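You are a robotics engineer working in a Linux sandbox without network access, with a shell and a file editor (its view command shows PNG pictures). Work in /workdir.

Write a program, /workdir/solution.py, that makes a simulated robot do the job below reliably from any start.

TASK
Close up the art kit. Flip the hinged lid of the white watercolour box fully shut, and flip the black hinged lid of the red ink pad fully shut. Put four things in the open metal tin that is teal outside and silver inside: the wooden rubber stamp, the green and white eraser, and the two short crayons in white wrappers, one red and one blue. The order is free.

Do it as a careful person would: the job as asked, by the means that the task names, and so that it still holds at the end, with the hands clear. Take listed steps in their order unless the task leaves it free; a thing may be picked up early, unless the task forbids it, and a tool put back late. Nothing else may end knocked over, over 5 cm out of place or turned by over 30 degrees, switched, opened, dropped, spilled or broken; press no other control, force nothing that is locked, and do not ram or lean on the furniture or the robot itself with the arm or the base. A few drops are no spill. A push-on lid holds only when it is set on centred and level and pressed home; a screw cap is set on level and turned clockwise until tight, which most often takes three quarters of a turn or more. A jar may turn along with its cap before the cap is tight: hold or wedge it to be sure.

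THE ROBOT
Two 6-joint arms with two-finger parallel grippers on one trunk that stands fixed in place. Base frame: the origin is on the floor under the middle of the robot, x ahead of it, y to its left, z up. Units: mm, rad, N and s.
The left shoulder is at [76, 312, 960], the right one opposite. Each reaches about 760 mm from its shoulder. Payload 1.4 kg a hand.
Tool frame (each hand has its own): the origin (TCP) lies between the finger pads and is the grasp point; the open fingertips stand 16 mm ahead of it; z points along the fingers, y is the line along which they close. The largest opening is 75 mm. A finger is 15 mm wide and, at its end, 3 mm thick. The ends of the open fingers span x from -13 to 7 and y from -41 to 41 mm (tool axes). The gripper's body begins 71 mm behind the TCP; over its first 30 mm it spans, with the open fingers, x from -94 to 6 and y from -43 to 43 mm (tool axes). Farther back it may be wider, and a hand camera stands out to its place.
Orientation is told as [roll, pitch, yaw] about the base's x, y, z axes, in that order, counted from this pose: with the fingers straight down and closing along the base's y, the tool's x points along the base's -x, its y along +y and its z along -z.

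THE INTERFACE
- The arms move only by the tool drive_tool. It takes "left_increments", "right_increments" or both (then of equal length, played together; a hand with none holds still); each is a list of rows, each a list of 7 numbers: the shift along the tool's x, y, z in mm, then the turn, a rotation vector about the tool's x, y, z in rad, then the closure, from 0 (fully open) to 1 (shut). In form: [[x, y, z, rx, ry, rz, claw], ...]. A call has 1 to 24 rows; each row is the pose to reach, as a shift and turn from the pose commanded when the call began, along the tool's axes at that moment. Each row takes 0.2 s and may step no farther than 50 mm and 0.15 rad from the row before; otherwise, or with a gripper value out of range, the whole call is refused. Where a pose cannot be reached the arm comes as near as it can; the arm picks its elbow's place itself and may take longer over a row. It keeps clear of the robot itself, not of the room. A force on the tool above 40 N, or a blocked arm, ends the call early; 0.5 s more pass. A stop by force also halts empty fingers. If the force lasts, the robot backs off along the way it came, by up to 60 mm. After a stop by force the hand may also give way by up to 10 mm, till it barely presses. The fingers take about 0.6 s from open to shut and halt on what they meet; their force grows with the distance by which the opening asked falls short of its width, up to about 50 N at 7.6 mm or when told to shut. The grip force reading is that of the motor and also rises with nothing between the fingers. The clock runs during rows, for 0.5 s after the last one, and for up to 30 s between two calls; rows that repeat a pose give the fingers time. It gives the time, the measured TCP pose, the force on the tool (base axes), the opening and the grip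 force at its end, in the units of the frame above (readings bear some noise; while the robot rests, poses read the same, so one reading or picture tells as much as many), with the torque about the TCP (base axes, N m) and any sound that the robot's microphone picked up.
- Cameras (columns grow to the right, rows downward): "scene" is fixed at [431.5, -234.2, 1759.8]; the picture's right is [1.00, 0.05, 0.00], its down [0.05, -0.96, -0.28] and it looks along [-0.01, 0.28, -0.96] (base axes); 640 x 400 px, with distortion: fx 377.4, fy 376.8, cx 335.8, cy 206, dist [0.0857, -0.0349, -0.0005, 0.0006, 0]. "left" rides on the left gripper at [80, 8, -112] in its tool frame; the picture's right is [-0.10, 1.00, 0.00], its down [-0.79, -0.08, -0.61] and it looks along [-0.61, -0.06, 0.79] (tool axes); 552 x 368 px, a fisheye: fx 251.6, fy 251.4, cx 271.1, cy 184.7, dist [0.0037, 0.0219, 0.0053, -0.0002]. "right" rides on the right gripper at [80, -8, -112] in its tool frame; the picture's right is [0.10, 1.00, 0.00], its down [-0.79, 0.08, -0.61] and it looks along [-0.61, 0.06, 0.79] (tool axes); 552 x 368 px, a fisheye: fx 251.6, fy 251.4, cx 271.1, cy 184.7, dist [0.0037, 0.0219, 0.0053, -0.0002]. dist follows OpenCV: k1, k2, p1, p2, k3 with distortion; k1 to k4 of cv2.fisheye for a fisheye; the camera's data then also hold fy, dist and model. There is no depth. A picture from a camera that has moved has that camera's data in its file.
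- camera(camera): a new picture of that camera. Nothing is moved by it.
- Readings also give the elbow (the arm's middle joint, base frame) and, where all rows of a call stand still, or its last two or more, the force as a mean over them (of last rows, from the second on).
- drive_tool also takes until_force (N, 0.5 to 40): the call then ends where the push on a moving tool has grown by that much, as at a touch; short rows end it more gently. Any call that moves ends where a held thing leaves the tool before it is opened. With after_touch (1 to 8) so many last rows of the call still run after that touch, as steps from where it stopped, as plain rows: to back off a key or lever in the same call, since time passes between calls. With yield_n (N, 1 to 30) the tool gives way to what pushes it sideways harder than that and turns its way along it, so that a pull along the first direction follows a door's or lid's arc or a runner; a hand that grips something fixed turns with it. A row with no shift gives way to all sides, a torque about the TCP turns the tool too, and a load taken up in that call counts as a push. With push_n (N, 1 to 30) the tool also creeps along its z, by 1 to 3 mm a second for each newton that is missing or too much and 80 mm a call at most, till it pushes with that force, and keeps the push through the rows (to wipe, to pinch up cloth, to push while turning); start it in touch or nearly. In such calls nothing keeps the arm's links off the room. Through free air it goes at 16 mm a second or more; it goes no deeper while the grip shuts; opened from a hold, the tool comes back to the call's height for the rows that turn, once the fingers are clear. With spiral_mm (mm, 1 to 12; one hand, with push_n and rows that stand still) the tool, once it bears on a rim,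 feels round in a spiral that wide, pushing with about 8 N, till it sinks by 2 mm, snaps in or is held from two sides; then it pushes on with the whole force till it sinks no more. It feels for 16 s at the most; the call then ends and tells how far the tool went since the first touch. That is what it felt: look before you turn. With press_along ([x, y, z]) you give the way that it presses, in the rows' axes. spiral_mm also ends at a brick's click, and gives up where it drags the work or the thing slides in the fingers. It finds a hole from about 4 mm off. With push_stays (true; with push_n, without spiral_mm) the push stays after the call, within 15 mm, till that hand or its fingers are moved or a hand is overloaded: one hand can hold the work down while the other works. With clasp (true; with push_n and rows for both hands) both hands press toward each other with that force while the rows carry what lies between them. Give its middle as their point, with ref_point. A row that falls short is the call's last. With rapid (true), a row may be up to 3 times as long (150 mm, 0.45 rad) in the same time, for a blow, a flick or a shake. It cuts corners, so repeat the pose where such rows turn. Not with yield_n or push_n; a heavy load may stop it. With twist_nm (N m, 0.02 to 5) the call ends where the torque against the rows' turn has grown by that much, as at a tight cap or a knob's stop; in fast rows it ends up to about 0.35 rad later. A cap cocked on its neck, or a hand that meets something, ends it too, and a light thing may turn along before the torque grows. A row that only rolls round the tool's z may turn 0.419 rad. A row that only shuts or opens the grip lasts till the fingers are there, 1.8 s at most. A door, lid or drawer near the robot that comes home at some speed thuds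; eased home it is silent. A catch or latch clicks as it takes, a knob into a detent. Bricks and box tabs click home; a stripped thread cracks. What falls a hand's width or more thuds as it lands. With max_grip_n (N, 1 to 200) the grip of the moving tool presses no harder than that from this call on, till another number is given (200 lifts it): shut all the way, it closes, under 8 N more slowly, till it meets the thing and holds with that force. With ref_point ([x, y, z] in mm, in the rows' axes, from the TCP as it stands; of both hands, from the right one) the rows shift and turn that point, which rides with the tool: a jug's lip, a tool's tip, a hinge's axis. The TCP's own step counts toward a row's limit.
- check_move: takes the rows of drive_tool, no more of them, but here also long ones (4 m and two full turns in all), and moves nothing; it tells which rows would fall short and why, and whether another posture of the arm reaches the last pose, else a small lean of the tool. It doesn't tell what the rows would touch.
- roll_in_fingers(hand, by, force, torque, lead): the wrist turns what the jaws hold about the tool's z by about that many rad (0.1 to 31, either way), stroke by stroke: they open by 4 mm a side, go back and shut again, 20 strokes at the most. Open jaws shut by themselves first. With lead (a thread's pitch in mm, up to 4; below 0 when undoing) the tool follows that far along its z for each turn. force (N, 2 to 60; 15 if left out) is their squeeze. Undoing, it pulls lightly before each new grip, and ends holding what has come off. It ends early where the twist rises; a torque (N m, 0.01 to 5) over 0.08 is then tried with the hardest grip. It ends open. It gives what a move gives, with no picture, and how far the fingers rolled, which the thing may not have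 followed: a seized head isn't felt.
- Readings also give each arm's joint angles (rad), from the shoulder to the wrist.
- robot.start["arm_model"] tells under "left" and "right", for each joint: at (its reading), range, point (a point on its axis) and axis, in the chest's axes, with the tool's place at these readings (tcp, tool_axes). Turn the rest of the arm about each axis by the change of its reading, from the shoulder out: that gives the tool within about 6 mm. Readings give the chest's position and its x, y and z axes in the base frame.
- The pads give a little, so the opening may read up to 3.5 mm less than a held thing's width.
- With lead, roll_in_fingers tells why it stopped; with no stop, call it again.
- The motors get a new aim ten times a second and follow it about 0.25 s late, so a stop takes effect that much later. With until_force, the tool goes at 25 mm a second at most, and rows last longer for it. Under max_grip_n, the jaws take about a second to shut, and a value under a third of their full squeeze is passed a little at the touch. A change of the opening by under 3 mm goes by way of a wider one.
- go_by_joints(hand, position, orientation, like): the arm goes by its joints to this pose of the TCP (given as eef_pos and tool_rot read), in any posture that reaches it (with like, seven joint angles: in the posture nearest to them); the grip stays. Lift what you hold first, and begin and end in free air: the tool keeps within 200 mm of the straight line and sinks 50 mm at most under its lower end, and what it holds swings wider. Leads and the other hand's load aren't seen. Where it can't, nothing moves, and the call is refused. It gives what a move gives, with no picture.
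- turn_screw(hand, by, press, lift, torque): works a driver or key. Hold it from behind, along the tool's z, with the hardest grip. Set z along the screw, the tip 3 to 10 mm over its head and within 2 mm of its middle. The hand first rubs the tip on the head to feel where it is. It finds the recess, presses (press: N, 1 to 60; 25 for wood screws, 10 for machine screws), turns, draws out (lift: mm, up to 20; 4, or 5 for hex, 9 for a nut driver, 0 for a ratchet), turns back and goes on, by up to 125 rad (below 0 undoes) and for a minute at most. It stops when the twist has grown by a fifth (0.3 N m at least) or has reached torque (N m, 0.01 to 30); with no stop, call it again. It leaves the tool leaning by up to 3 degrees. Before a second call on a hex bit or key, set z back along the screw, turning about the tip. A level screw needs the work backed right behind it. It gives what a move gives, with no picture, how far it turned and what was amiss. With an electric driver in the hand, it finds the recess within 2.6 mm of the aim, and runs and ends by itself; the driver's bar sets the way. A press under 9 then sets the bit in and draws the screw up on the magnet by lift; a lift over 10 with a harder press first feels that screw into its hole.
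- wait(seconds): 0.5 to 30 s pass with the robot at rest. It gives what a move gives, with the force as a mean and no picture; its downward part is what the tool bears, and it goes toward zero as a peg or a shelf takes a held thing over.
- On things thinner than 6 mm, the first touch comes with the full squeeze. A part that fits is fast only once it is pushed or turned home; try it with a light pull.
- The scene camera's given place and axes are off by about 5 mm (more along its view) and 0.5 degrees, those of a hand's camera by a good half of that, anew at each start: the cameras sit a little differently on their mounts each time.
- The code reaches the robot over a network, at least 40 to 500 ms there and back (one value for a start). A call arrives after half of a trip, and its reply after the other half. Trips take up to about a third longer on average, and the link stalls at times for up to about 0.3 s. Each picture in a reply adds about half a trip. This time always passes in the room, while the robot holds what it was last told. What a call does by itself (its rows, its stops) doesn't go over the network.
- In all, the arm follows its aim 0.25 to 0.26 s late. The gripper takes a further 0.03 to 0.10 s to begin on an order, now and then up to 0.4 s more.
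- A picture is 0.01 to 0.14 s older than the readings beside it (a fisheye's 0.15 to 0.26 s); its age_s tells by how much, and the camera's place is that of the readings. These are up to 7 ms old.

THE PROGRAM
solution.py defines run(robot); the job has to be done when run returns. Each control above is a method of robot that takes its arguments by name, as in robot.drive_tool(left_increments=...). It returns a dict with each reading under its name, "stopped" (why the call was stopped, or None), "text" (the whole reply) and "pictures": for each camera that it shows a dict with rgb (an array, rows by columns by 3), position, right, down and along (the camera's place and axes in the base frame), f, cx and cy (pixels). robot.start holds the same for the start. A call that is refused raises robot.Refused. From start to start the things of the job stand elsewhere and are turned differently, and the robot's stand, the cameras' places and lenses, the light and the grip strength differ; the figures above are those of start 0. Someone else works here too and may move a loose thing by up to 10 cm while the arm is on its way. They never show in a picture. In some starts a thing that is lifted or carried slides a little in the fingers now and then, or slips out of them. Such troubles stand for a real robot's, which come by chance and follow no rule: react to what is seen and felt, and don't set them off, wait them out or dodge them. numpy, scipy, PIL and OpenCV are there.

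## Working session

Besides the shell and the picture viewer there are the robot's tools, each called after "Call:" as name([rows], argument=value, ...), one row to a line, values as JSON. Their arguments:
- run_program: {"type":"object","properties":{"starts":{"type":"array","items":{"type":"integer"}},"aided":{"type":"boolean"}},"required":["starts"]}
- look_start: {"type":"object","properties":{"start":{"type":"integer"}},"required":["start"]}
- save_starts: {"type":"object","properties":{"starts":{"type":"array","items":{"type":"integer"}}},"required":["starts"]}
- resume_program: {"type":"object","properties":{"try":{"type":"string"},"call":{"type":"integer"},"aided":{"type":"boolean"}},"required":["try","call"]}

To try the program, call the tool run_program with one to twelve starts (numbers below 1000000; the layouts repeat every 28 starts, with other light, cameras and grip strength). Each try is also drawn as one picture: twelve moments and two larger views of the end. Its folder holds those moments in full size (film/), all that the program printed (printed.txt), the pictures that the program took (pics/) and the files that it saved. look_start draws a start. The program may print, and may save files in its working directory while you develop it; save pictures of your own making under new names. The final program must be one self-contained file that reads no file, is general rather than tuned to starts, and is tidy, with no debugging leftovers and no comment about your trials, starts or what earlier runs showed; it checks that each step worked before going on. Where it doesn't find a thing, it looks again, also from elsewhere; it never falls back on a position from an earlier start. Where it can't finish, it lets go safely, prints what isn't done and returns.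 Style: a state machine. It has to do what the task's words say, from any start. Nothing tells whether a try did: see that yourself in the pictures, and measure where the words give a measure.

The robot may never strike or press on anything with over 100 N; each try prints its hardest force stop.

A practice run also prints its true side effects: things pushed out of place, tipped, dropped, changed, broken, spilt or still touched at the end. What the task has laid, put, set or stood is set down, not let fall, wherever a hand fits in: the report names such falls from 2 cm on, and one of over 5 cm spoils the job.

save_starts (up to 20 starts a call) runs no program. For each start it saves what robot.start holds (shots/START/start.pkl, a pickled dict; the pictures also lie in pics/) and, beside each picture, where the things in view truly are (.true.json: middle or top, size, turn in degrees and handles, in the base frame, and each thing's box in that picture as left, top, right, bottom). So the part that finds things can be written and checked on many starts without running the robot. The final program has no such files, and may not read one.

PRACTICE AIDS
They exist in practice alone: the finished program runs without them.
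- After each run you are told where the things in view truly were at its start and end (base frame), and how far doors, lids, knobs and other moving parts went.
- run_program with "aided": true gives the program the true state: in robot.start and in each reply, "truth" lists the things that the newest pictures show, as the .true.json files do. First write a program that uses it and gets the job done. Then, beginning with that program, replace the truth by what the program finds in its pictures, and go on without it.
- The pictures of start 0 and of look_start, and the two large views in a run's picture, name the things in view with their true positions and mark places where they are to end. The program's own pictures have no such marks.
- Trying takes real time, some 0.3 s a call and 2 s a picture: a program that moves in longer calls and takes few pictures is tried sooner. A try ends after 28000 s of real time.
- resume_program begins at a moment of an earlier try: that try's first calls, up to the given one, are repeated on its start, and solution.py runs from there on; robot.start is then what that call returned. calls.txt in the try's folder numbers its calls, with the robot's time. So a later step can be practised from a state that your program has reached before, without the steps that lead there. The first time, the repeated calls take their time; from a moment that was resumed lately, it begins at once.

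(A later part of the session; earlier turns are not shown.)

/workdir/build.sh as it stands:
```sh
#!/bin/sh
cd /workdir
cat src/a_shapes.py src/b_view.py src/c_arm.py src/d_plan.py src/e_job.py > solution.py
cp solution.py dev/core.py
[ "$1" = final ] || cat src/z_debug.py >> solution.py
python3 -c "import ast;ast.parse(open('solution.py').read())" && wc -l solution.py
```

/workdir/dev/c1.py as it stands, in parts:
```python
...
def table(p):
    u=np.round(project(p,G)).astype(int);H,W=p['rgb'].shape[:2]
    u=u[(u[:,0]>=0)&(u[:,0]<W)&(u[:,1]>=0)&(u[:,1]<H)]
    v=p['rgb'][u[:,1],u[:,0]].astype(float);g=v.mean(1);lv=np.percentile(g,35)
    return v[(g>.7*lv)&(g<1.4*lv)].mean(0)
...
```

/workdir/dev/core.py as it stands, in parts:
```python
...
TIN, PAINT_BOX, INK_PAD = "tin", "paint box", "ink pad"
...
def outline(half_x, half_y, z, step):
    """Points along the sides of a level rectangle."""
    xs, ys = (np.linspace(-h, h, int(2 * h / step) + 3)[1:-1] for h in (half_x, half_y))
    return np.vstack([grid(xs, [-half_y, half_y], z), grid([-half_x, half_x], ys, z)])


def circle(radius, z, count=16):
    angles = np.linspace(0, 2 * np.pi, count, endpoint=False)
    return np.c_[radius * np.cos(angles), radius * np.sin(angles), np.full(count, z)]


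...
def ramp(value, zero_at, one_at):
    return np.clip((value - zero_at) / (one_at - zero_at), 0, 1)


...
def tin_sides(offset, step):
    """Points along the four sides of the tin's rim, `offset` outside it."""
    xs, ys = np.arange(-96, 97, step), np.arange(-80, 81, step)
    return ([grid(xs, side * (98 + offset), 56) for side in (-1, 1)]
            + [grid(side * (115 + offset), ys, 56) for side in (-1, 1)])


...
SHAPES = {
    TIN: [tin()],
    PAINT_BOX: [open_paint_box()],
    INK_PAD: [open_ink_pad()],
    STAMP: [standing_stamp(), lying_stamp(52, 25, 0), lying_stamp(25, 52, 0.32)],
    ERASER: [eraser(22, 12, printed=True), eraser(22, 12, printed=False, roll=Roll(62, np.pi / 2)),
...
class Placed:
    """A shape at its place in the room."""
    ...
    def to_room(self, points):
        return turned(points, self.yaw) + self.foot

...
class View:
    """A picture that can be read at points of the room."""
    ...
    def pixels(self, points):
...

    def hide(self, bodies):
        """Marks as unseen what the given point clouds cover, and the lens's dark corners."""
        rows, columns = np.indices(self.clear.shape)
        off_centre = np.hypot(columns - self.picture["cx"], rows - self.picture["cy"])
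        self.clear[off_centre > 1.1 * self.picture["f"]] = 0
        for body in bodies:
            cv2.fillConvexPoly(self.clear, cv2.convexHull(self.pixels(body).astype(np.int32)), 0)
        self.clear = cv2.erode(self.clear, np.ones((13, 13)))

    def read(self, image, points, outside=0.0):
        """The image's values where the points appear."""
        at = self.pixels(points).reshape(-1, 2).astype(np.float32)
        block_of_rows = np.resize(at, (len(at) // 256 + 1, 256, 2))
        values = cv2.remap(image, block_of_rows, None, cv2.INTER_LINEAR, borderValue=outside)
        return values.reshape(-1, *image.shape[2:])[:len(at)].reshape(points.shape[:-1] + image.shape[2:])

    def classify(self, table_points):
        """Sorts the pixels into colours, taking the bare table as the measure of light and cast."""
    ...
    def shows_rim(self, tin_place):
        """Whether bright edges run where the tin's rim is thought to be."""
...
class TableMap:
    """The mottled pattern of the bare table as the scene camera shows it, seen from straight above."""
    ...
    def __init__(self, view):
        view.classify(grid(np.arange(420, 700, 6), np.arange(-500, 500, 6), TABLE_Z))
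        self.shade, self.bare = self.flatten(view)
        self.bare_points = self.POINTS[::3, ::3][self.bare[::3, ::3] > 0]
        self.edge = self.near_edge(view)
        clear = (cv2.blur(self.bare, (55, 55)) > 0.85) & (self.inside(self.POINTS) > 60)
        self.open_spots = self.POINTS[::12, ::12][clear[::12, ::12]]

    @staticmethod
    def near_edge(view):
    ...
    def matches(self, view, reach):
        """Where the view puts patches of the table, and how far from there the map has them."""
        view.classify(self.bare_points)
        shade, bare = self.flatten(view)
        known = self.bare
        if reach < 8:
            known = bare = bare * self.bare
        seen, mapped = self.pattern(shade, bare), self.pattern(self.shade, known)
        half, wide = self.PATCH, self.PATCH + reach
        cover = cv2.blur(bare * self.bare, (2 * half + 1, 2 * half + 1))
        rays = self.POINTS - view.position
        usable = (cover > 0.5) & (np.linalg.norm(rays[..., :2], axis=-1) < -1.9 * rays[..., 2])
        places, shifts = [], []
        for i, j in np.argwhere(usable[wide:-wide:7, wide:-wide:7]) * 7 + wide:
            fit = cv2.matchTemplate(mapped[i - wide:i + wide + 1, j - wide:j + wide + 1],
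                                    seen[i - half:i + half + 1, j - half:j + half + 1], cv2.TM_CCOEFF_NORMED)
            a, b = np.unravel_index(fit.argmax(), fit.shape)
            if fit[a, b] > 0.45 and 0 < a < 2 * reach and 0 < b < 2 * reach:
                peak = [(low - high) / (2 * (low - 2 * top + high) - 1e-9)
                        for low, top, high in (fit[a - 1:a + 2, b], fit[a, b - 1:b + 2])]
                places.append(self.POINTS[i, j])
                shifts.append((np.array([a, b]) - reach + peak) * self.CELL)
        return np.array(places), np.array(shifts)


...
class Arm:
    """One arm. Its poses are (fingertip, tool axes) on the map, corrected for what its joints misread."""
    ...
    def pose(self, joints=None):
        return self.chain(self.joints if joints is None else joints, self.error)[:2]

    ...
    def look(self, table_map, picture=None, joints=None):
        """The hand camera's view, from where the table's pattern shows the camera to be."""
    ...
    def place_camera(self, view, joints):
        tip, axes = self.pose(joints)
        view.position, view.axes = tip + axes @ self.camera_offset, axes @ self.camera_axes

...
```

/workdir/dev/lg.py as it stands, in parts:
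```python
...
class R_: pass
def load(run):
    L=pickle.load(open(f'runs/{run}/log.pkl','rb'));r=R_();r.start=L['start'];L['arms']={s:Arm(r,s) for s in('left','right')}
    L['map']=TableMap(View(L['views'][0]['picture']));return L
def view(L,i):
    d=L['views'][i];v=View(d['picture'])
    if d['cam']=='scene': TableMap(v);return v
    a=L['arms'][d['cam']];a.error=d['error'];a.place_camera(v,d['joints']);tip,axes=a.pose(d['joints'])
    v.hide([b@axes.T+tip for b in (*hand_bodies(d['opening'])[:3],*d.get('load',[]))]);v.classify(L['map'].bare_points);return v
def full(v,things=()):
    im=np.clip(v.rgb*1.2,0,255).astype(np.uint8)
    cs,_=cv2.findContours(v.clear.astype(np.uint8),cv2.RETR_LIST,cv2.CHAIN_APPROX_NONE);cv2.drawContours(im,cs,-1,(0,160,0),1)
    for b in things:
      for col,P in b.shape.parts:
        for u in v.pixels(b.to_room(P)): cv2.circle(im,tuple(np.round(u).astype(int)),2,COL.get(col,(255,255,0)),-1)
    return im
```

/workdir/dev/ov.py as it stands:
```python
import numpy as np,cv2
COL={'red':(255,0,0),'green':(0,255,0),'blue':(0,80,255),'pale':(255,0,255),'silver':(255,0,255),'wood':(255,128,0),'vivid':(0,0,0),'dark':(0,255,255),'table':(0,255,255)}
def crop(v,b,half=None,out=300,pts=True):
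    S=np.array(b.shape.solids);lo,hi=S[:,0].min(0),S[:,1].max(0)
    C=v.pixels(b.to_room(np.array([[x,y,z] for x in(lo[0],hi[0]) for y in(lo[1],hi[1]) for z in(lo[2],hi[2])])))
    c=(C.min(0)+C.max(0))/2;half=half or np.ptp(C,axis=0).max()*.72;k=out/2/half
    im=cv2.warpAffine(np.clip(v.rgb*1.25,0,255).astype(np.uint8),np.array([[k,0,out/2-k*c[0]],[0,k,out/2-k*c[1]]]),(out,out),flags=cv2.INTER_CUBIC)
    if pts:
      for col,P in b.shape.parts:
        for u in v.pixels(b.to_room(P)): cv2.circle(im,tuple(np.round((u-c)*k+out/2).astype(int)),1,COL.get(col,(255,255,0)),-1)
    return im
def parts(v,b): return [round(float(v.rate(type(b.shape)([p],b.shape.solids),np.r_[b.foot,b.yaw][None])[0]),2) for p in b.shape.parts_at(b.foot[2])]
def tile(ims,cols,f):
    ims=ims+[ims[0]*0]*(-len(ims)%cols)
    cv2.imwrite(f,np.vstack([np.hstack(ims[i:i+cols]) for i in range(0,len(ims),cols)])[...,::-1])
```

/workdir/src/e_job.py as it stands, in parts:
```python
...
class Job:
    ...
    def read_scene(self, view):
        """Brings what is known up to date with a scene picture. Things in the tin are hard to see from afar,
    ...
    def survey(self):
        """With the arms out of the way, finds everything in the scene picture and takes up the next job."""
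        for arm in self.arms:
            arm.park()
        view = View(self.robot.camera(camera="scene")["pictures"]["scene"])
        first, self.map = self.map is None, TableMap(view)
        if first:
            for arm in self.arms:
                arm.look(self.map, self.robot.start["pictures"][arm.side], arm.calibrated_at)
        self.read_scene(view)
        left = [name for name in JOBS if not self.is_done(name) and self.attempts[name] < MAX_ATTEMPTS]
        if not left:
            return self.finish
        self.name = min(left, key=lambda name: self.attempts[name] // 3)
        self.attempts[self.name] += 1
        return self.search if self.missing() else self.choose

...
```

View /workdir/runs/018_start61/film.png

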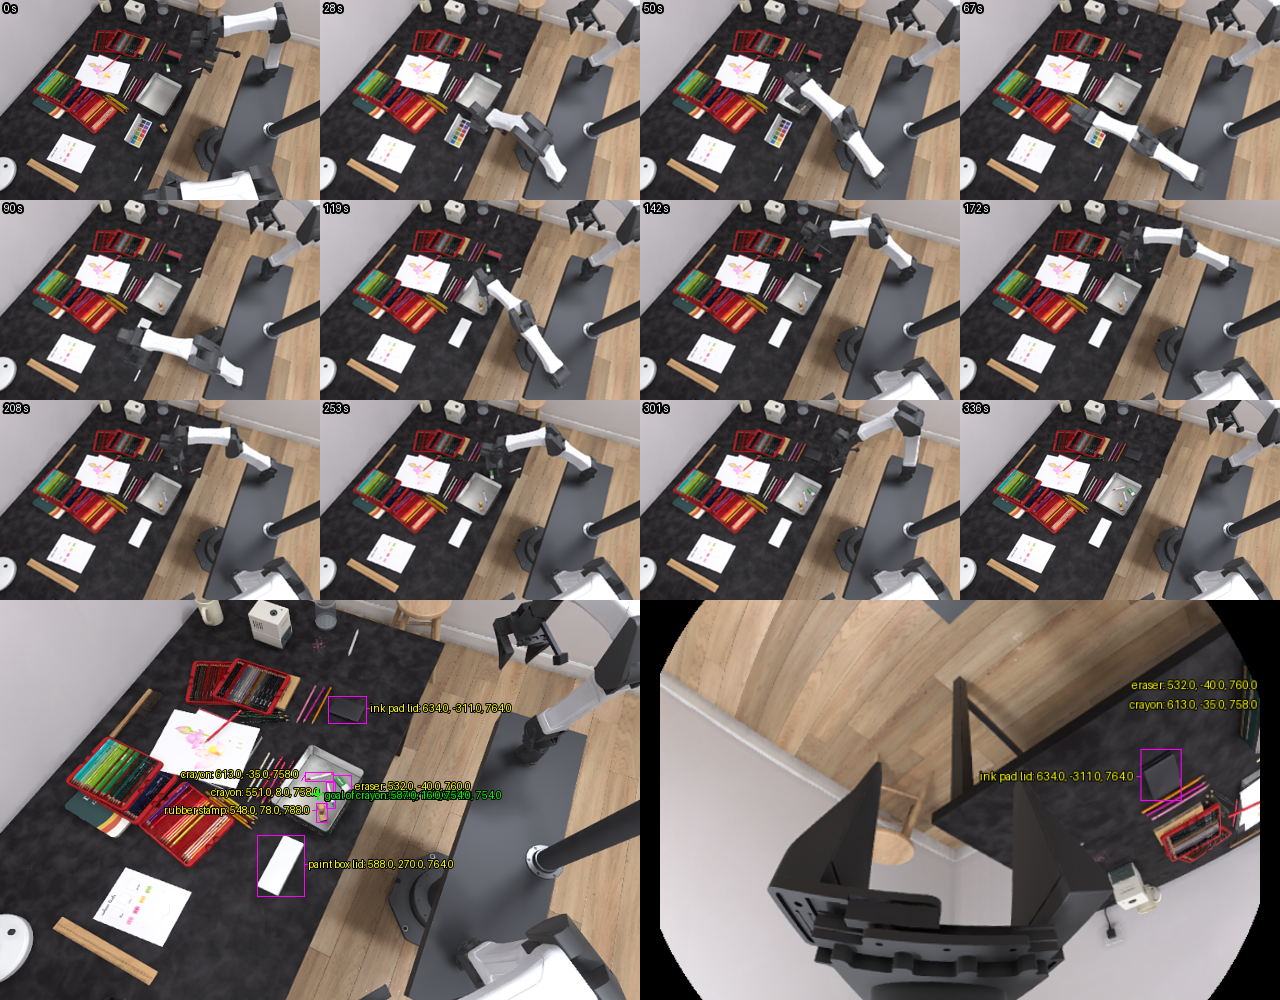

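```bash
cd /workdir && for r in runs/01[678]_*; do awk -v r=${r#runs/} '/^\[/{st=$4" "$5} /look#/{ if (st ~ /^carry/) {l=$0} } /RIM/{print r, "RIM"} /touch/{ if (st ~ /^set_down|^recover/) print r, st, l, "T", $2}' $r/printed.txt; done | sed 's/look#[0-9]* //; s/tip \[[^]]*\]//; s/servo \[[^]]*\]//' | cut -c1-150; cat dev/lg.py
```

```text
016_start32 set_down stamp   l  moved [ 2.2  1.  -2.2] [0.1 0.1 0.3]  (134, 0.4, True)  T -3.6
016_start32 set_down blue   l  moved [ 5.3  2.8 -2.3] [ 0.4 -0.   0.2]  (212, 0.6, True)  T 4.2
016_start32 set_down eraser   r  moved [-1.  -1.3 -0.5] [-0.2  0.2  0.6]  (459, 0.4, True)  T -0.2
016_start32 set_down red   r  moved [-7.   2.2 -0.3] [-0.4  0.3 -0.5]  (231, 0.4, True)  T -0.7
016_start34 set_down stamp   l  moved [-0.4  2.8 -0.4] [0.5 0.1 0.1]  (316, 0.4, True)  T -3.4
016_start34 set_down blue   l  moved [ 1.5  3.9 -0.6] [ 0.7 -0.1  0. ]  (152, 0.3, True)  T -1.4
016_start34 set_down eraser   r  moved [-2.8 -2.5 -1. ] [-0.2  0.6 -0.2]  (179, 0.4, True)  T 1.6
016_start34 set_down red   r  moved [ 5.8 -4.  -5.5] [-0.7 -0.4 -0.2]  (343, 0.6, True)  T 1.6
016_start38 set_down stamp   l  moved [-2.5  2.5 -2.5] [ 0.4 -0.   0.3]  (200, 0.4, True)  T -3.9
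016_start38 set_down blue   l  moved [ 1.8  3.1 -5.1] [ 0.8 -0.3 -0.1]  (221, 0.3, True)  T 2.4
016_start38 set_down eraser   r  moved [ 1.3 -3.4 -1.1] [-0.4 -0.2 -0.1]  (170, 0.4, True)  T 2.3
016_start38 set_down red   r  moved [ 0.6 -4.4 -2.9] [-0.4  0.7  0.4]  (204, 0.5, True)  T -2.5
016_start44 set_down stamp   l  moved [-1.1 -1.4 -3.7] [0.5 0.4 0.2]  (217, 0.5, True)  T -2.9
016_start44 set_down blue   l  moved [ 2.8  6.2 -6.6] [ 0.8 -0.1  0. ]  (192, 0.7, True)  T 3.7
016_start44 set_down eraser   r  moved [-0.1  0.7 -3.1] [-0.6 -0.4  0.1]  (192, 0.4, True)  T -1.4
016_start44 set_down red   r  moved [-1.8  2.8 -0.6] [-1.  -0.6  0.3]  (163, 0.5, True)  T -1.5
016_start45 set_down stamp   l  moved [ 0.4  3.3 -3.7] [0.3 0.  0.2]  (173, 0.5, True)  T -4.2
016_start45 set_down blue   l  moved [ 0.9  4.9 -0.6] [ 1.2 -0.2  0.3]  (132, 0.4, True)  T -1.1
016_start45 set_down eraser   r  moved [ 2.5 -2.1 -2.9] [-0.6  0.3  0.2]  (141, 0.3, True)  T 1.1
016_start45 recover red   r  moved [ 2.5 -2.1 -2.9] [-0.6  0.3  0.2]  (141, 0.3, True)  T -6.3
016_start54 set_down stamp   l  moved [-4.  -1.  -2.6] [ 0.4 -0.4  0.2]  (133, 0.4, True)  T -4.9
016_start54 set_down blue   l  moved [-2.5  4.  -3.6] [ 0.7  0.2 -0.3]  (88, 0.3, True)  T -1.0
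016_start54 set_down eraser   r  moved [ 0.7 -5.7 -0.5] [-0.5  0.2 -0.2]  (322, 0.3, True)  T 1.1
016_start54 set_down red   r  moved [ 2.4 -9.6  1.2] [0.  0.3 0. ]  (100, 0.5, True)  T -0.5
017_start37 set_down stamp   l  moved [ 9.6  0.1 -2.2] [ 0.7 -0.6  0.3]  (167, 0.4, True)  T -1.6
017_start37 set_down blue   l  moved [ 9.1  0.2 -4.6] [ 1.4 -0.7  0.4]  (89, 0.6, True)  T 0.5
017_start37 set_down eraser   r  moved [ 3.4 -5.9  0.3] [-0.2  0.4 -0.2]  (161, 0.5, True)  T 3.3
017_start37 set_down red   r  moved [ 3.8 -6.2  0.2] [-0.3  0.4 -0.1]  (103, 0.5, True)  T 2.0
017_start39 set_down stamp   l  moved [ 9.   4.3 -2.8] [ 0.2 -0.1  0.4]  (125, 0.5, True)  T -2.8
017_start39 set_down blue   l  moved [ 6.9  9.8 -3.8] [0.6 0.2 0.6]  (80, 0.4, True)  T 3.2
017_start39 set_down eraser   r  moved [ 0.2 -6.8 -1.2] [-0.3  0.1 -0.4]  (311, 0.6, True)  T -0.0
017_start39 set_down red   r  moved [ 0.4 -3.3  0. ] [-0.2  0.1 -0.2]  (239, 0.5, True)  T 0.4
017_start40 set_down stamp   l  moved [-6.2  0.3  0.4] [0.5 0.4 0. ]  (227, 0.4, True)  T -2.4
017_start40 set_down blue   l  moved [ -9.1  14.9 -13.8] [1.3 2.  0.7]  (167, 0.6, True)  T -3.2
017_start40 set_down eraser   r  moved [-2.5  1.6 -1.9] [-0.3 -0.2 -0.1]  (268, 0.5, True)  T -0.5
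017_start40 set_down red   r  moved [ 2.1 -6.1 -1.2] [-0.9  0.1  0. ]  (277, 0.4, True)  T -0.7
017_start41 set_down stamp   l  moved [-2.3  3.1 -2.7] [-0.4  0.4  0.2]  (141, 0.4, True)  T -4.4
017_start41 set_down blue   l  moved [ 1.2  3.5 -5.9] [0.9 0.1 0.2]  (169, 0.3, True)  T 5.8
017_start41 set_down eraser   r  moved [ 2.4 -1.5 -2. ] [-0.5 -0.3 -0.2]  (292, 0.5, True)  T 3.0
017_start41 set_down red   r  moved [ 1.  -1.2 -1.1] [-0.3 -0.3 -0.1]  (327, 0.5, True)  T 1.5
017_start42 set_down stamp   l  moved [-1.3  6.4 -3. ] [0.8 0.5 0.1]  (153, 0.4, True)  T -2.8
017_start42 set_down blue   l  moved [-0.8  8.5 -5.4] [ 0.8 -0.1  0.2]  (357, 0.5, True)  T -1.0
017_start42 set_down eraser   r  moved [-2.6 -2.4 -1.8] [-0.2  0.9  0.3]  (79, 0.4, True)  T -7.4
017_start42 set_down red   r  moved [ 2.2 -5.3 -2.3] [-0.7  0.   0.2]  (122, 0.4, True)  T -4.0
017_start45 set_down stamp   l  moved [ 0.7  3.6 -3.3] [ 0.2 -0.1  0.4]  (172, 0.4, True)  T -1.2
017_start45 set_down blue   l  moved [ 0.3  4.8 -1.5] [ 1.2 -0.1  0.1]  (125, 0.4, True)  T -0.2
017_start45 set_down eraser   r  moved [ 1.8 -1.5 -3.1] [-0.3 -0.1  0.2]  (137, 0.4, True)  T -0.6
017_start45 set_down red   r  moved [ 4.6 -1.5  2.8] [0.3 0.1 0.6]  (125, 0.4, True)  T 0.9
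017_start46 set_down stamp   l  moved [ 2.3  0.8 -0.3] [0.5 0.  0.5]  (206, 0.3, True)  T -1.4
017_start46 set_down blue   l  moved [ 2.8  0.9 -2.2] [ 0.4 -0.1  0.1]  (108, 0.3, True)  T -0.2
017_start46 recover eraser   l  moved [ 2.8  0.9 -2.2] [ 0.4 -0.1  0.1]  (108, 0.3, True)  T 0.9
017_start46 set_down eraser   r  moved [ 3.8 -1.5 -1.4] [-0.4  0.3 -0.4]  (237, 0.5, True)  T 0.7
017_start46 set_down red   r  moved [ 4.1 -5.5  0.6] [0.2 0.5 0.2]  (75, 0.3, True)  T 1.4
017_start47 set_down stamp   l  moved [-0.9  1.4 -1.2] [0.6 0.1 0.1]  (190, 0.4, True)  T 0.1
017_start47 set_down blue   l  moved [ 0.6 11.5 -4.8] [ 1.3 -0.2  0.4]  (140, 0.5, True)  T 6.5
017_start47 set_down eraser   r  moved [-0.1 -0.1 -2.2] [-0.6 -0.1  0. ]  (215, 0.3, True)  T 1.0
017_start47 set_down red   r  moved [-0.9 -0.8 -2.6] [-1.1  0.1  0.1]  (272, 0.5, True)  T 0.8
017_start48 set_down stamp   l  moved [ 2.   1.4 -1.5] [ 0.3 -0.1  0.3]  (172, 0.5, True)  T -1.0
017_start48 set_down blue   l  moved [ 2.1  1.3 -4. ] [ 0.9 -0.  -0. ]  (72, 0.3, True)  T -1.1
017_start48 set_down eraser   r  moved [ 2.  -1.2 -0. ] [-0.2  0.1  0.2]  (279, 0.5, True)  T 1.5
017_start48 set_down red   r  moved [ 0.8 -1.3 -1.8] [-0.4 -0.2  0.2]  (297, 0.4, True)  T 2.5
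017_start49 set_down stamp   l  moved [ 1.5  1.2 -1.2] [ 0.4 -0.1  0.4]  (185, 0.5, True)  T -0.4
017_start49 set_down blue   l  moved [-0.   0.2 -2.8] [ 0.9 -1.   0.3]  (144, 0.5, True)  T -1.1
017_start49 set_down eraser   r  moved [ 0.3 -0.6 -3.2] [-0.4 -0.1  0.1]  (298, 0.7, True)  T 0.7
017_start49 set_down red   r  moved [-4.8  2.6 -1.9] [0.1 0.3 0.5]  (188, 0.6, True)  T 2.9
018_start50 set_down stamp   l  moved [ 1.   1.7 -0.6] [0.4 0.1 0. ]  (201, 0.6, True)  T -3.7
018_start50 set_down blue   l  moved [ 1.9  5.  -1.2] [0.7 0.2 0.1]  (177, 0.6, True)  T -0.4
018_start50 set_down eraser   r  moved [-2.7  2.7 -2.4] [0.2 0.1 0.4]  (217, 0.6, True)  T -7.8
018_start50 set_down red   r  moved [ 3.2 -3.7 -2.6] [-0.8 -0.1  0.1]  (201, 0.5, True)  T -4.5
018_start51 set_down stamp   l  moved [ 2.   3.7 -1.8] [ 0.2 -0.1  0.3]  (332, 0.4, True)  T -3.5
018_start51 set_down blue   l  moved [ 2.2  2.1 -4.7] [ 0.7 -0.2  0.2]  (159, 0.5, True)  T 4.1
018_start51 set_down eraser   r  moved [ 3.  -9.8 -1.5] [-0.5  0.1 -0.3]  (210, 0.4, True)  T -1.7
018_start51 set_down red   r  moved [ 2.2 -5.2 -1.6] [-0.3  0.2 -0.4]  (170, 0.4, True)  T 0.3
018_start52 set_down stamp   l  moved [-2.1  9.2 -2.9] [ 0.6 -0.   0.5]  (231, 0.3, True)  T -4.2
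018_start52 set_down blue   l  moved [ 3.   9.2 -9.2] [1.1 0.1 0.2]  (159, 0.4, True)  T -2.8
018_start52 set_down eraser   r  moved [ 2.7  3.1 -1.4] [-0.1 -0.2 -0.2]  (276, 0.4, True)  T -3.8
018_start52 set_down red   r  moved [-1.4  2.8 -0.4] [-0.2  0.4 -0.3]  (338, 0.4, True)  T -10.6
018_start53 set_down stamp   l  moved [ 3.7  1.4 -1.9] [ 0.2  0.2 -0. ]  (209, 0.4, True)  T -0.8
018_start53 set_down blue   l  moved [ 4.5  1.9 -2.2] [ 0.6 -0.3 -0. ]  (131, 0.2, True)  T 0.9
018_start53 set_down eraser   r  moved [-1.5 -0.7 -0.5] [-0.  -0.1  0.2]  (253, 0.3, True)  T 2.1
018_start53 set_down red   r  moved [-3.6 -1.  -2.3] [-0.   0.5 -0.2]  (202, 0.3, True)  T 2.7
018_start55 set_down stamp   l  moved [-0.1  0.6 -0.8] [ 0.1 -0.   0.1]  (167, 0.4, True)  T -3.2
018_start55 set_down blue   l  moved [ 4.7  2.8 -1.3] [ 0.5 -0.6  0.1]  (171, 0.6, True)  T 1.9
018_start55 RIM
018_start55 recover eraser   r  moved [-0.2 -0.5  4.7] [ 0.9  0.8 -0.7]  (36, 0.7, True)  T 2.3
018_start55 set_down eraser   r  moved [ 2.9 -0.6 -1.7] [-0.2 -0.3 -0.1]  (32, 0.4, True)  T 0.5
018_start55 set_down red   r  moved [ 3.8 -8.1 -2.7] [-0.8  0.  -0.4]  (221, 0.5, True)  T 2.3
018_start56 set_down stamp   l  moved [-3.2  0.7 -2.4] [0.3 0.1 0.2]  (157, 0.3, True)  T -3.2
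018_start56 set_down blue   l  moved [-1.1  4.9 -4.3] [ 0.7 -0.5  0.1]  (149, 0.3, True)  T -1.4
018_start56 set_down eraser   r  moved [ 6.5  0.  -1. ] [-0.2  0.1  0.2]  (177, 0.5, True)  T -4.6
018_start56 set_down red   r  moved [-1.9 -7.8 -0.6] [-0.7  0.3  0.1]  (194, 0.3, True)  T -7.8
018_start57 set_down stamp   l  moved [ 1.4  0.6 -2.8] [ 0.3 -0.2  0.5]  (101, 0.4, True)  T -2.8
018_start57 set_down blue   l  moved [ 3.5  8.7 -1. ] [1.5 0.2 0. ]  (262, 0.4, True)  T -1.2
018_start57 set_down eraser   r  moved [-1.1 -2.  -1.3] [-0.2 -0.1 -0.5]  (369, 0.5, True)  T 1.0
018_start57 set_down red   r  moved [-0.1 -2.4 -1. ] [-1.  -0.3 -0.1]  (434, 0.5, True)  T 0.3
018_start58 set_down stamp   l  moved [ 4.3  3.7 -1.7] [ 0.3 -0.2  0.4]  (71, 0.3, True)  T -3.6
018_start58 set_down blue   l  moved [ 2.9  3.1 -2.8] [ 1.2 -0.4 -0. ]  (100, 0.3, True)  T 2.4
018_start58 set_down eraser   r  moved [ 2.4 -1.  -1.2] [-0.7 -0.1 -0.3]  (260, 0.3, True)  T -2.9
018_start58 set_down red   r  moved [-6.2  0.3 -2. ] [-0.7  0.1  0.2]  (123, 0.9, True)  T -6.2
018_start59 set_down stamp   l  moved [ 0.8  1.8 -1.7] [0.4 0.4 0. ]  (217, 0.6, True)  T -1.6
018_start59 set_down blue   l  moved [ 1.2  8.9 -6.8] [ 1.  -0.1  0.2]  (185, 0.5, True)  T -2.8
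018_start59 set_down eraser   r  moved [-1.3  1.6 -2.4] [-0.4 -0.3  0.6]  (19, 0.4, True)  T -4.5
018_start59 set_down red   r  moved [ 0.9  3.4 -1.6] [-0.6  0.3 -0.3]  (204, 0.5, True)  T -3.2
018_start61 set_down stamp   l  moved [ 3.7  3.2 -2.9] [ 0.1 -0.1  0.4]  (155, 0.5, True)  T -1.6
018_start61 set_down blue   l  moved [ 3.3  9.7 -0.1] [ 0.5 -1.   0.4]  (106, 0.4, True)  T 9.4
018_start61 RIM
018_start61 recover eraser   r  moved [-10.3  -3.   -8.7] [-1.   1.   2.7]  (36, 1.1, True)  T -10.2
018_start61 set_down eraser   r  moved [-0.2 -0.8 -1.5] [ 0.   0.3 -0.3]  (269, 0.6, True)  T -3.3
018_start61 set_down red   r  moved [-1.1  2.4 -3.2] [-0.  -0.2 -0.1]  (106, 0.6, True)  T -2.4
018_start63 set_down stamp   l  moved [ 4.  -1.9 -2.7] [ 0.4 -0.1  0.3]  (136, 0.6, True)  T -2.8
018_start63 set_down blue   l  moved [ 0.3 -1.1 -3.1] [ 1.   0.  -0.4]  (137, 0.5, True)  T 2.6
018_start63 set_down eraser   r  moved [ 0.7 -0.9 -2. ] [-0.4  0.1 -0.1]  (364, 0.7, True)  T -2.7
018_start63 set_down red   r  moved [ 0.5  6.1 -0.5] [-0.5  0.1 -0.4]  (434, 0.6, True)  T -0.8
018_start64 set_down stamp   l  moved [ 0.4  1.4 -2.5] [ 0.3  0.3 -0. ]  (341, 0.5, True)  T -5.3
018_start64 set_down blue   l  moved [ 4.4  3.  -2.4] [ 0.6 -0.1  0.2]  (96, 0.4, True)  T -0.1
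018_start64 set_down eraser   r  moved [-3.  -4.7 -3.1] [-0.4  0.3  0. ]  (159, 0.5, True)  T 4.7
018_start64 set_down red   r  moved [ -1.  -11.6  -8.2] [-0.8  1.1 -1.2]  (84, 0.4, True)  T -10.2
import sys,pickle,time,os; sys.path.insert(0,'dev')
exec(open('dev/core.py').read())
from ov import *
np.set_printoptions(precision=1,suppress=True,linewidth=220)
class R_: pass
def load(run):
    L=pickle.load(open(f'runs/{run}/log.pkl','rb'));r=R_();r.start=L['start'];L['arms']={s:Arm(r,s) for s in('left','right')}
    L['map']=TableMap(View(L['views'][0]['picture']));return L
def view(L,i):
    d=L['views'][i];v=View(d['picture'])
    if d['cam']=='scene': TableMap(v);return v
    a=L['arms'][d['cam']];a.error=d['error'];a.place_camera(v,d['joints']);tip,axes=a.pose(d['joints'])
    v.hide([b@axes.T+tip for b in (*hand_bodies(d['opening'])[:3],*d.get('load',[]))]);v.classify(L['map'].bare_points);return v
def full(v,things=()):
    im=np.clip(v.rgb*1.2,0,255).astype(np.uint8)
    cs,_=cv2.findContours(v.clear.astype(np.uint8),cv2.RETR_LIST,cv2.CHAIN_APPROX_NONE);cv2.drawContours(im,cs,-1,(0,160,0),1)
    for b in things:
      for col,P in b.shape.parts:
        for u in v.pixels(b.to_room(P)): cv2.circle(im,tuple(np.round(u).astype(int)),2,COL.get(col,(255,255,0)),-1)
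    return im
```

```bash
cd /workdir && export OMP_NUM_THREADS=1 OPENBLAS_NUM_THREADS=1; cat > dev/cal1.py <<'E'
# cal1.py run:n ... : show the patches that a look used
from lg import *
ims=[]
for a in sys.argv[1:]:
    run,i=a.split(':');L=load(run)
    if i.isdigit(): i=int(i)
    else: i=[k for k,d in enumerate(L['views']) if d['state']=='carry' and d['name'].startswith(i)][0]
    d=L['views'][i]
    sc=[k for k in range(i) if L['views'][k]['cam']=='scene'][-1]
    L['map']=TableMap(View(L['views'][sc]['picture']))
    v=view(L,i);P,S=L['map'].matches(v,3)
    tin=[Placed(SHAPES[n][k],f,y,s) for (j,n,k,f,y,s) in L['finds'] if n==TIN and j<=i][-1]
    im=full(v)
    for p,s in zip(P,S):
        u=v.pixels(p);w=v.pixels(p+np.r_[s*8,0]);cv2.circle(im,tuple(np.round(u).astype(int)),2,(255,255,0),-1);cv2.line(im,tuple(np.round(u).astype(int)),tuple(np.round(w).astype(int)),(255,0,0),1)
    for u in v.pixels(tin.to_room(np.vstack(tin_sides(0,8)))): cv2.circle(im,tuple(np.round(u).astype(int)),1,(0,255,255),-1)
    arm=L['arms'][d['cam']];arm.error=d['e0'];arm.place_camera(v,d['joints'])
    for u in v.pixels(tin.to_room(np.vstack(tin_sides(0,8)))): cv2.circle(im,tuple(np.round(u).astype(int)),1,(255,0,255),-1)
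    print(a,i,len(P));ims.append(im)
tile(ims,2,'dev/m1.png')
E
python3 dev/cal1.py 018_start61:24 018_start55:21 018_start64:red 017_start40:blue 018_start52:red 018_start59:eraser
```

```text
018_start61:24 24 35
018_start55:21 21 36
018_start64:red 26 85
017_start40:blue 13 166
018_start52:red 26 338
018_start59:eraser 21 19
```

View /workdir/dev/m1.png

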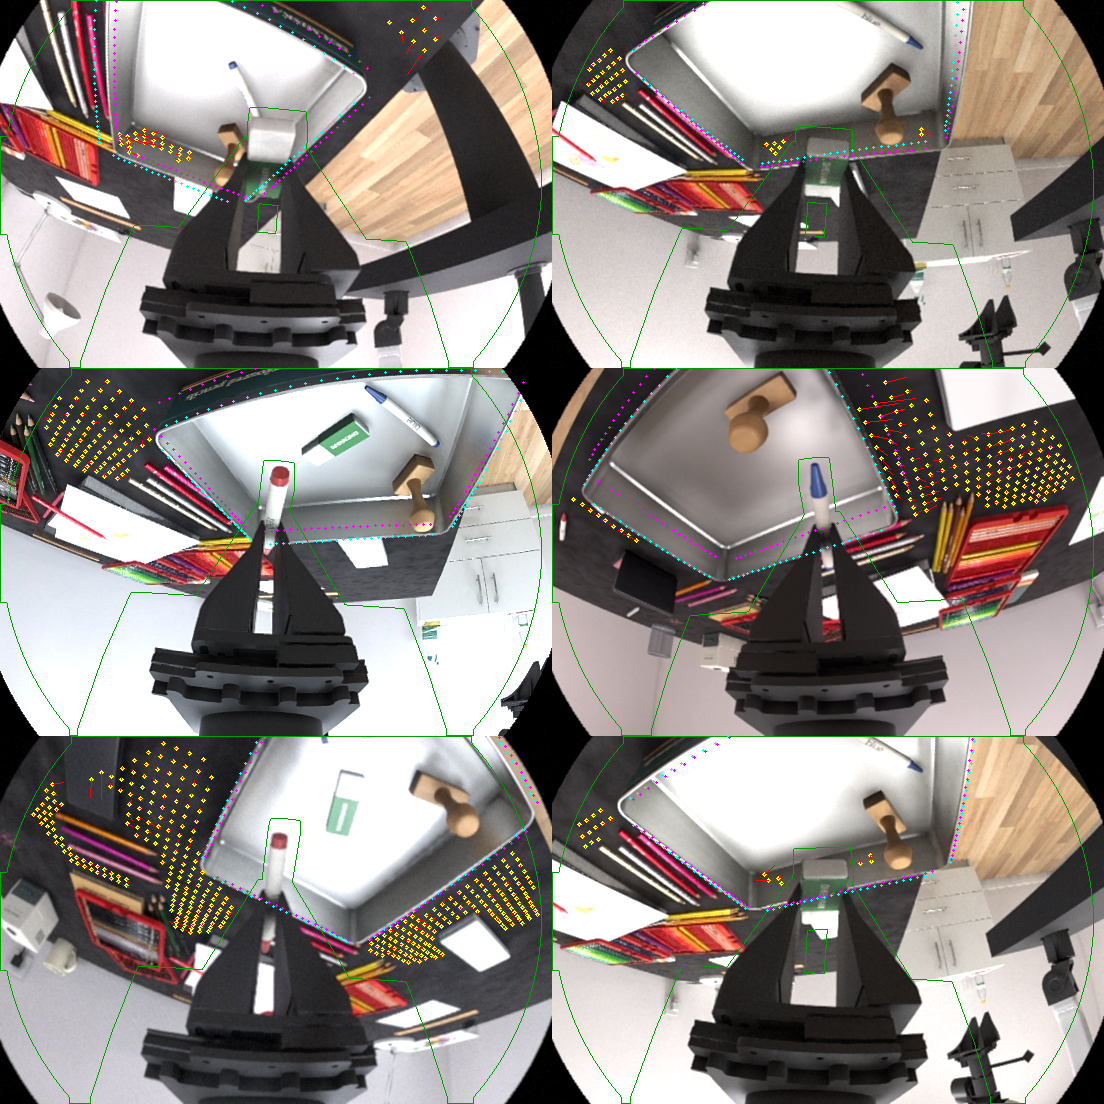

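```bash
cd /workdir && export OMP_NUM_THREADS=1 OPENBLAS_NUM_THREADS=1; python3 - <<'E'
import sys; sys.path.insert(0,'dev'); from ed import *
sub('b_view','''    def hide(self, bodies):
''','''    def blot(self, image, body):
        """Sets the image to zero where the point cloud appears."""
        cv2.fillConvexPoly(image, cv2.convexHull(self.pixels(body).astype(np.int32)), 0)

    def hide(self, bodies):
''')
sub('b_view','''            cv2.fillConvexPoly(self.clear, cv2.convexHull(self.pixels(body).astype(np.int32)), 0)
''','''            self.blot(self.clear, body)
''')
sub('b_view','''        self.open_spots = self.POINTS[::12, ::12][clear[::12, ::12]]
''','''        self.open_spots = self.POINTS[::12, ::12][clear[::12, ::12]]
        self.tin = None
''')
sub('b_view','''        """Where the view puts patches of the table, and how far from there the map has them."""
        view.classify(self.bare_points)
''','''        """Where the view puts patches of the table, and how far from there the map has them.
        The tin is left out, since its shaded walls can pass for table."""
        view.classify(self.bare_points)
        if self.tin:
            view.blot(view.plain, self.tin.to_room(outline(116, 99, [0, 56], 10)))
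''')
sub('e_job','''        self.read_scene(view)
        left =''','''        self.read_scene(view)
        self.map.tin = self.known.get(TIN)
        left =''')
E
./build.sh
cat > dev/cal2.py <<'E'
# cal2.py runs... : replay the looks, with and without the tin mask; rim offsets in carry views
from lg import *
def rim(v,t):
    high, low = (spread(v.whiteness, np.ones((3, 3))) for spread in (cv2.dilate, cv2.erode))
    edges = ramp(high / (low + 0.1), 1.2, 1.5) * ramp(high, 1.3, 1.8);o=[]
    for sides in zip(*(tin_sides(k, 8) for k in range(-20, 21))):
        lines=t.to_room(np.array(sides));seen=v.read(v.clear,lines)
        if seen[20].sum()>=7:
            s=(v.read(edges,lines)*seen).sum(1)/(seen.sum(1)+1e-6);s=np.convolve(s,np.ones(3)/3,'same')-0.004*np.abs(np.arange(-20,21));o.append(f'{s.argmax()-20}/{s.max():.1f}')
    return ' '.join(o)
for run in sys.argv[1:]:
    L=load(run);out={}
    for mask in (0,1):
        r=R_();r.start=L['start'];arms={s:Arm(r,s) for s in('left','right')};m=None
        for i,d in enumerate(L['views']):
            if d['cam']=='scene':
                m=TableMap(View(d['picture']))
                t=[Placed(SHAPES[n][k],f,y,s) for (j,n,k,f,y,s) in L['finds'] if n==TIN and j<=i+2][-1]
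                continue
            m.tin=t if mask and i>2 else None
            a=arms[d['cam']];a.opening=d['opening'];a.load=d['load'];e=a.error
            v=a.look(m,d['picture'],d['joints'])
            out.setdefault(i,[]).append((a.pose(d['joints'])[0],e is not a.error,v.shows_rim(t),rim(v,t)))
    for i,(a,b) in out.items():
        d=L['views'][i]
        if np.linalg.norm(a[0]-b[0])>2.5 or a[1]!=b[1] or not b[1] or d['state']=='carry' and not(a[2] and b[2]): print(run,i,d['state'],d['name'],b[0]-a[0],a[1:],b[1:],flush=True)
E
(python3 dev/cal2.py 018_start61 018_start55 018_start59 018_start64 018_start52 018_start63 018_start58 018_start56 > dev/c1.txt &  python3 dev/cal2.py 017_start37 017_start40 017_start42 017_start46 017_start48 017_start39 018_start50 018_start57 > dev/c2.txt; wait); cat dev/c1.txt dev/c2.txt
```

```text
1434 solution.py
018_start61 24 carry eraser [10.4  2.9  8.7] (True, np.False_, '-13/0.5 2/0.7 -1/0.5 -12/0.9') (False, np.True_, '9/0.9 -4/0.8 -9/0.7 15/0.9')
018_start55 21 carry eraser [ 3.   0.3 -8. ] (True, np.False_, '0/0.9 19/0.6 8/0.6 3/1.0') (True, np.True_, '1/0.9 1/1.0 0/0.6 -2/1.0')
018_start59 21 carry eraser [-0.1  0.4  2.7] (True, np.True_, '-6/0.8 4/0.8 -1/1.0 -4/0.7') (True, np.True_, '3/0.9 3/0.9 0/1.0 -1/0.7')
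017_start46 1 survey None [0. 0. 0.] (False, np.False_, '19/0.5 -19/0.4 10/0.7') (False, np.False_, '19/0.5 -19/0.4 10/0.7')
017_start46 2 survey None [0. 0. 0.] (False, np.False_, '0/0.0 -3/0.6') (False, np.False_, '0/0.0 -3/0.6')
```

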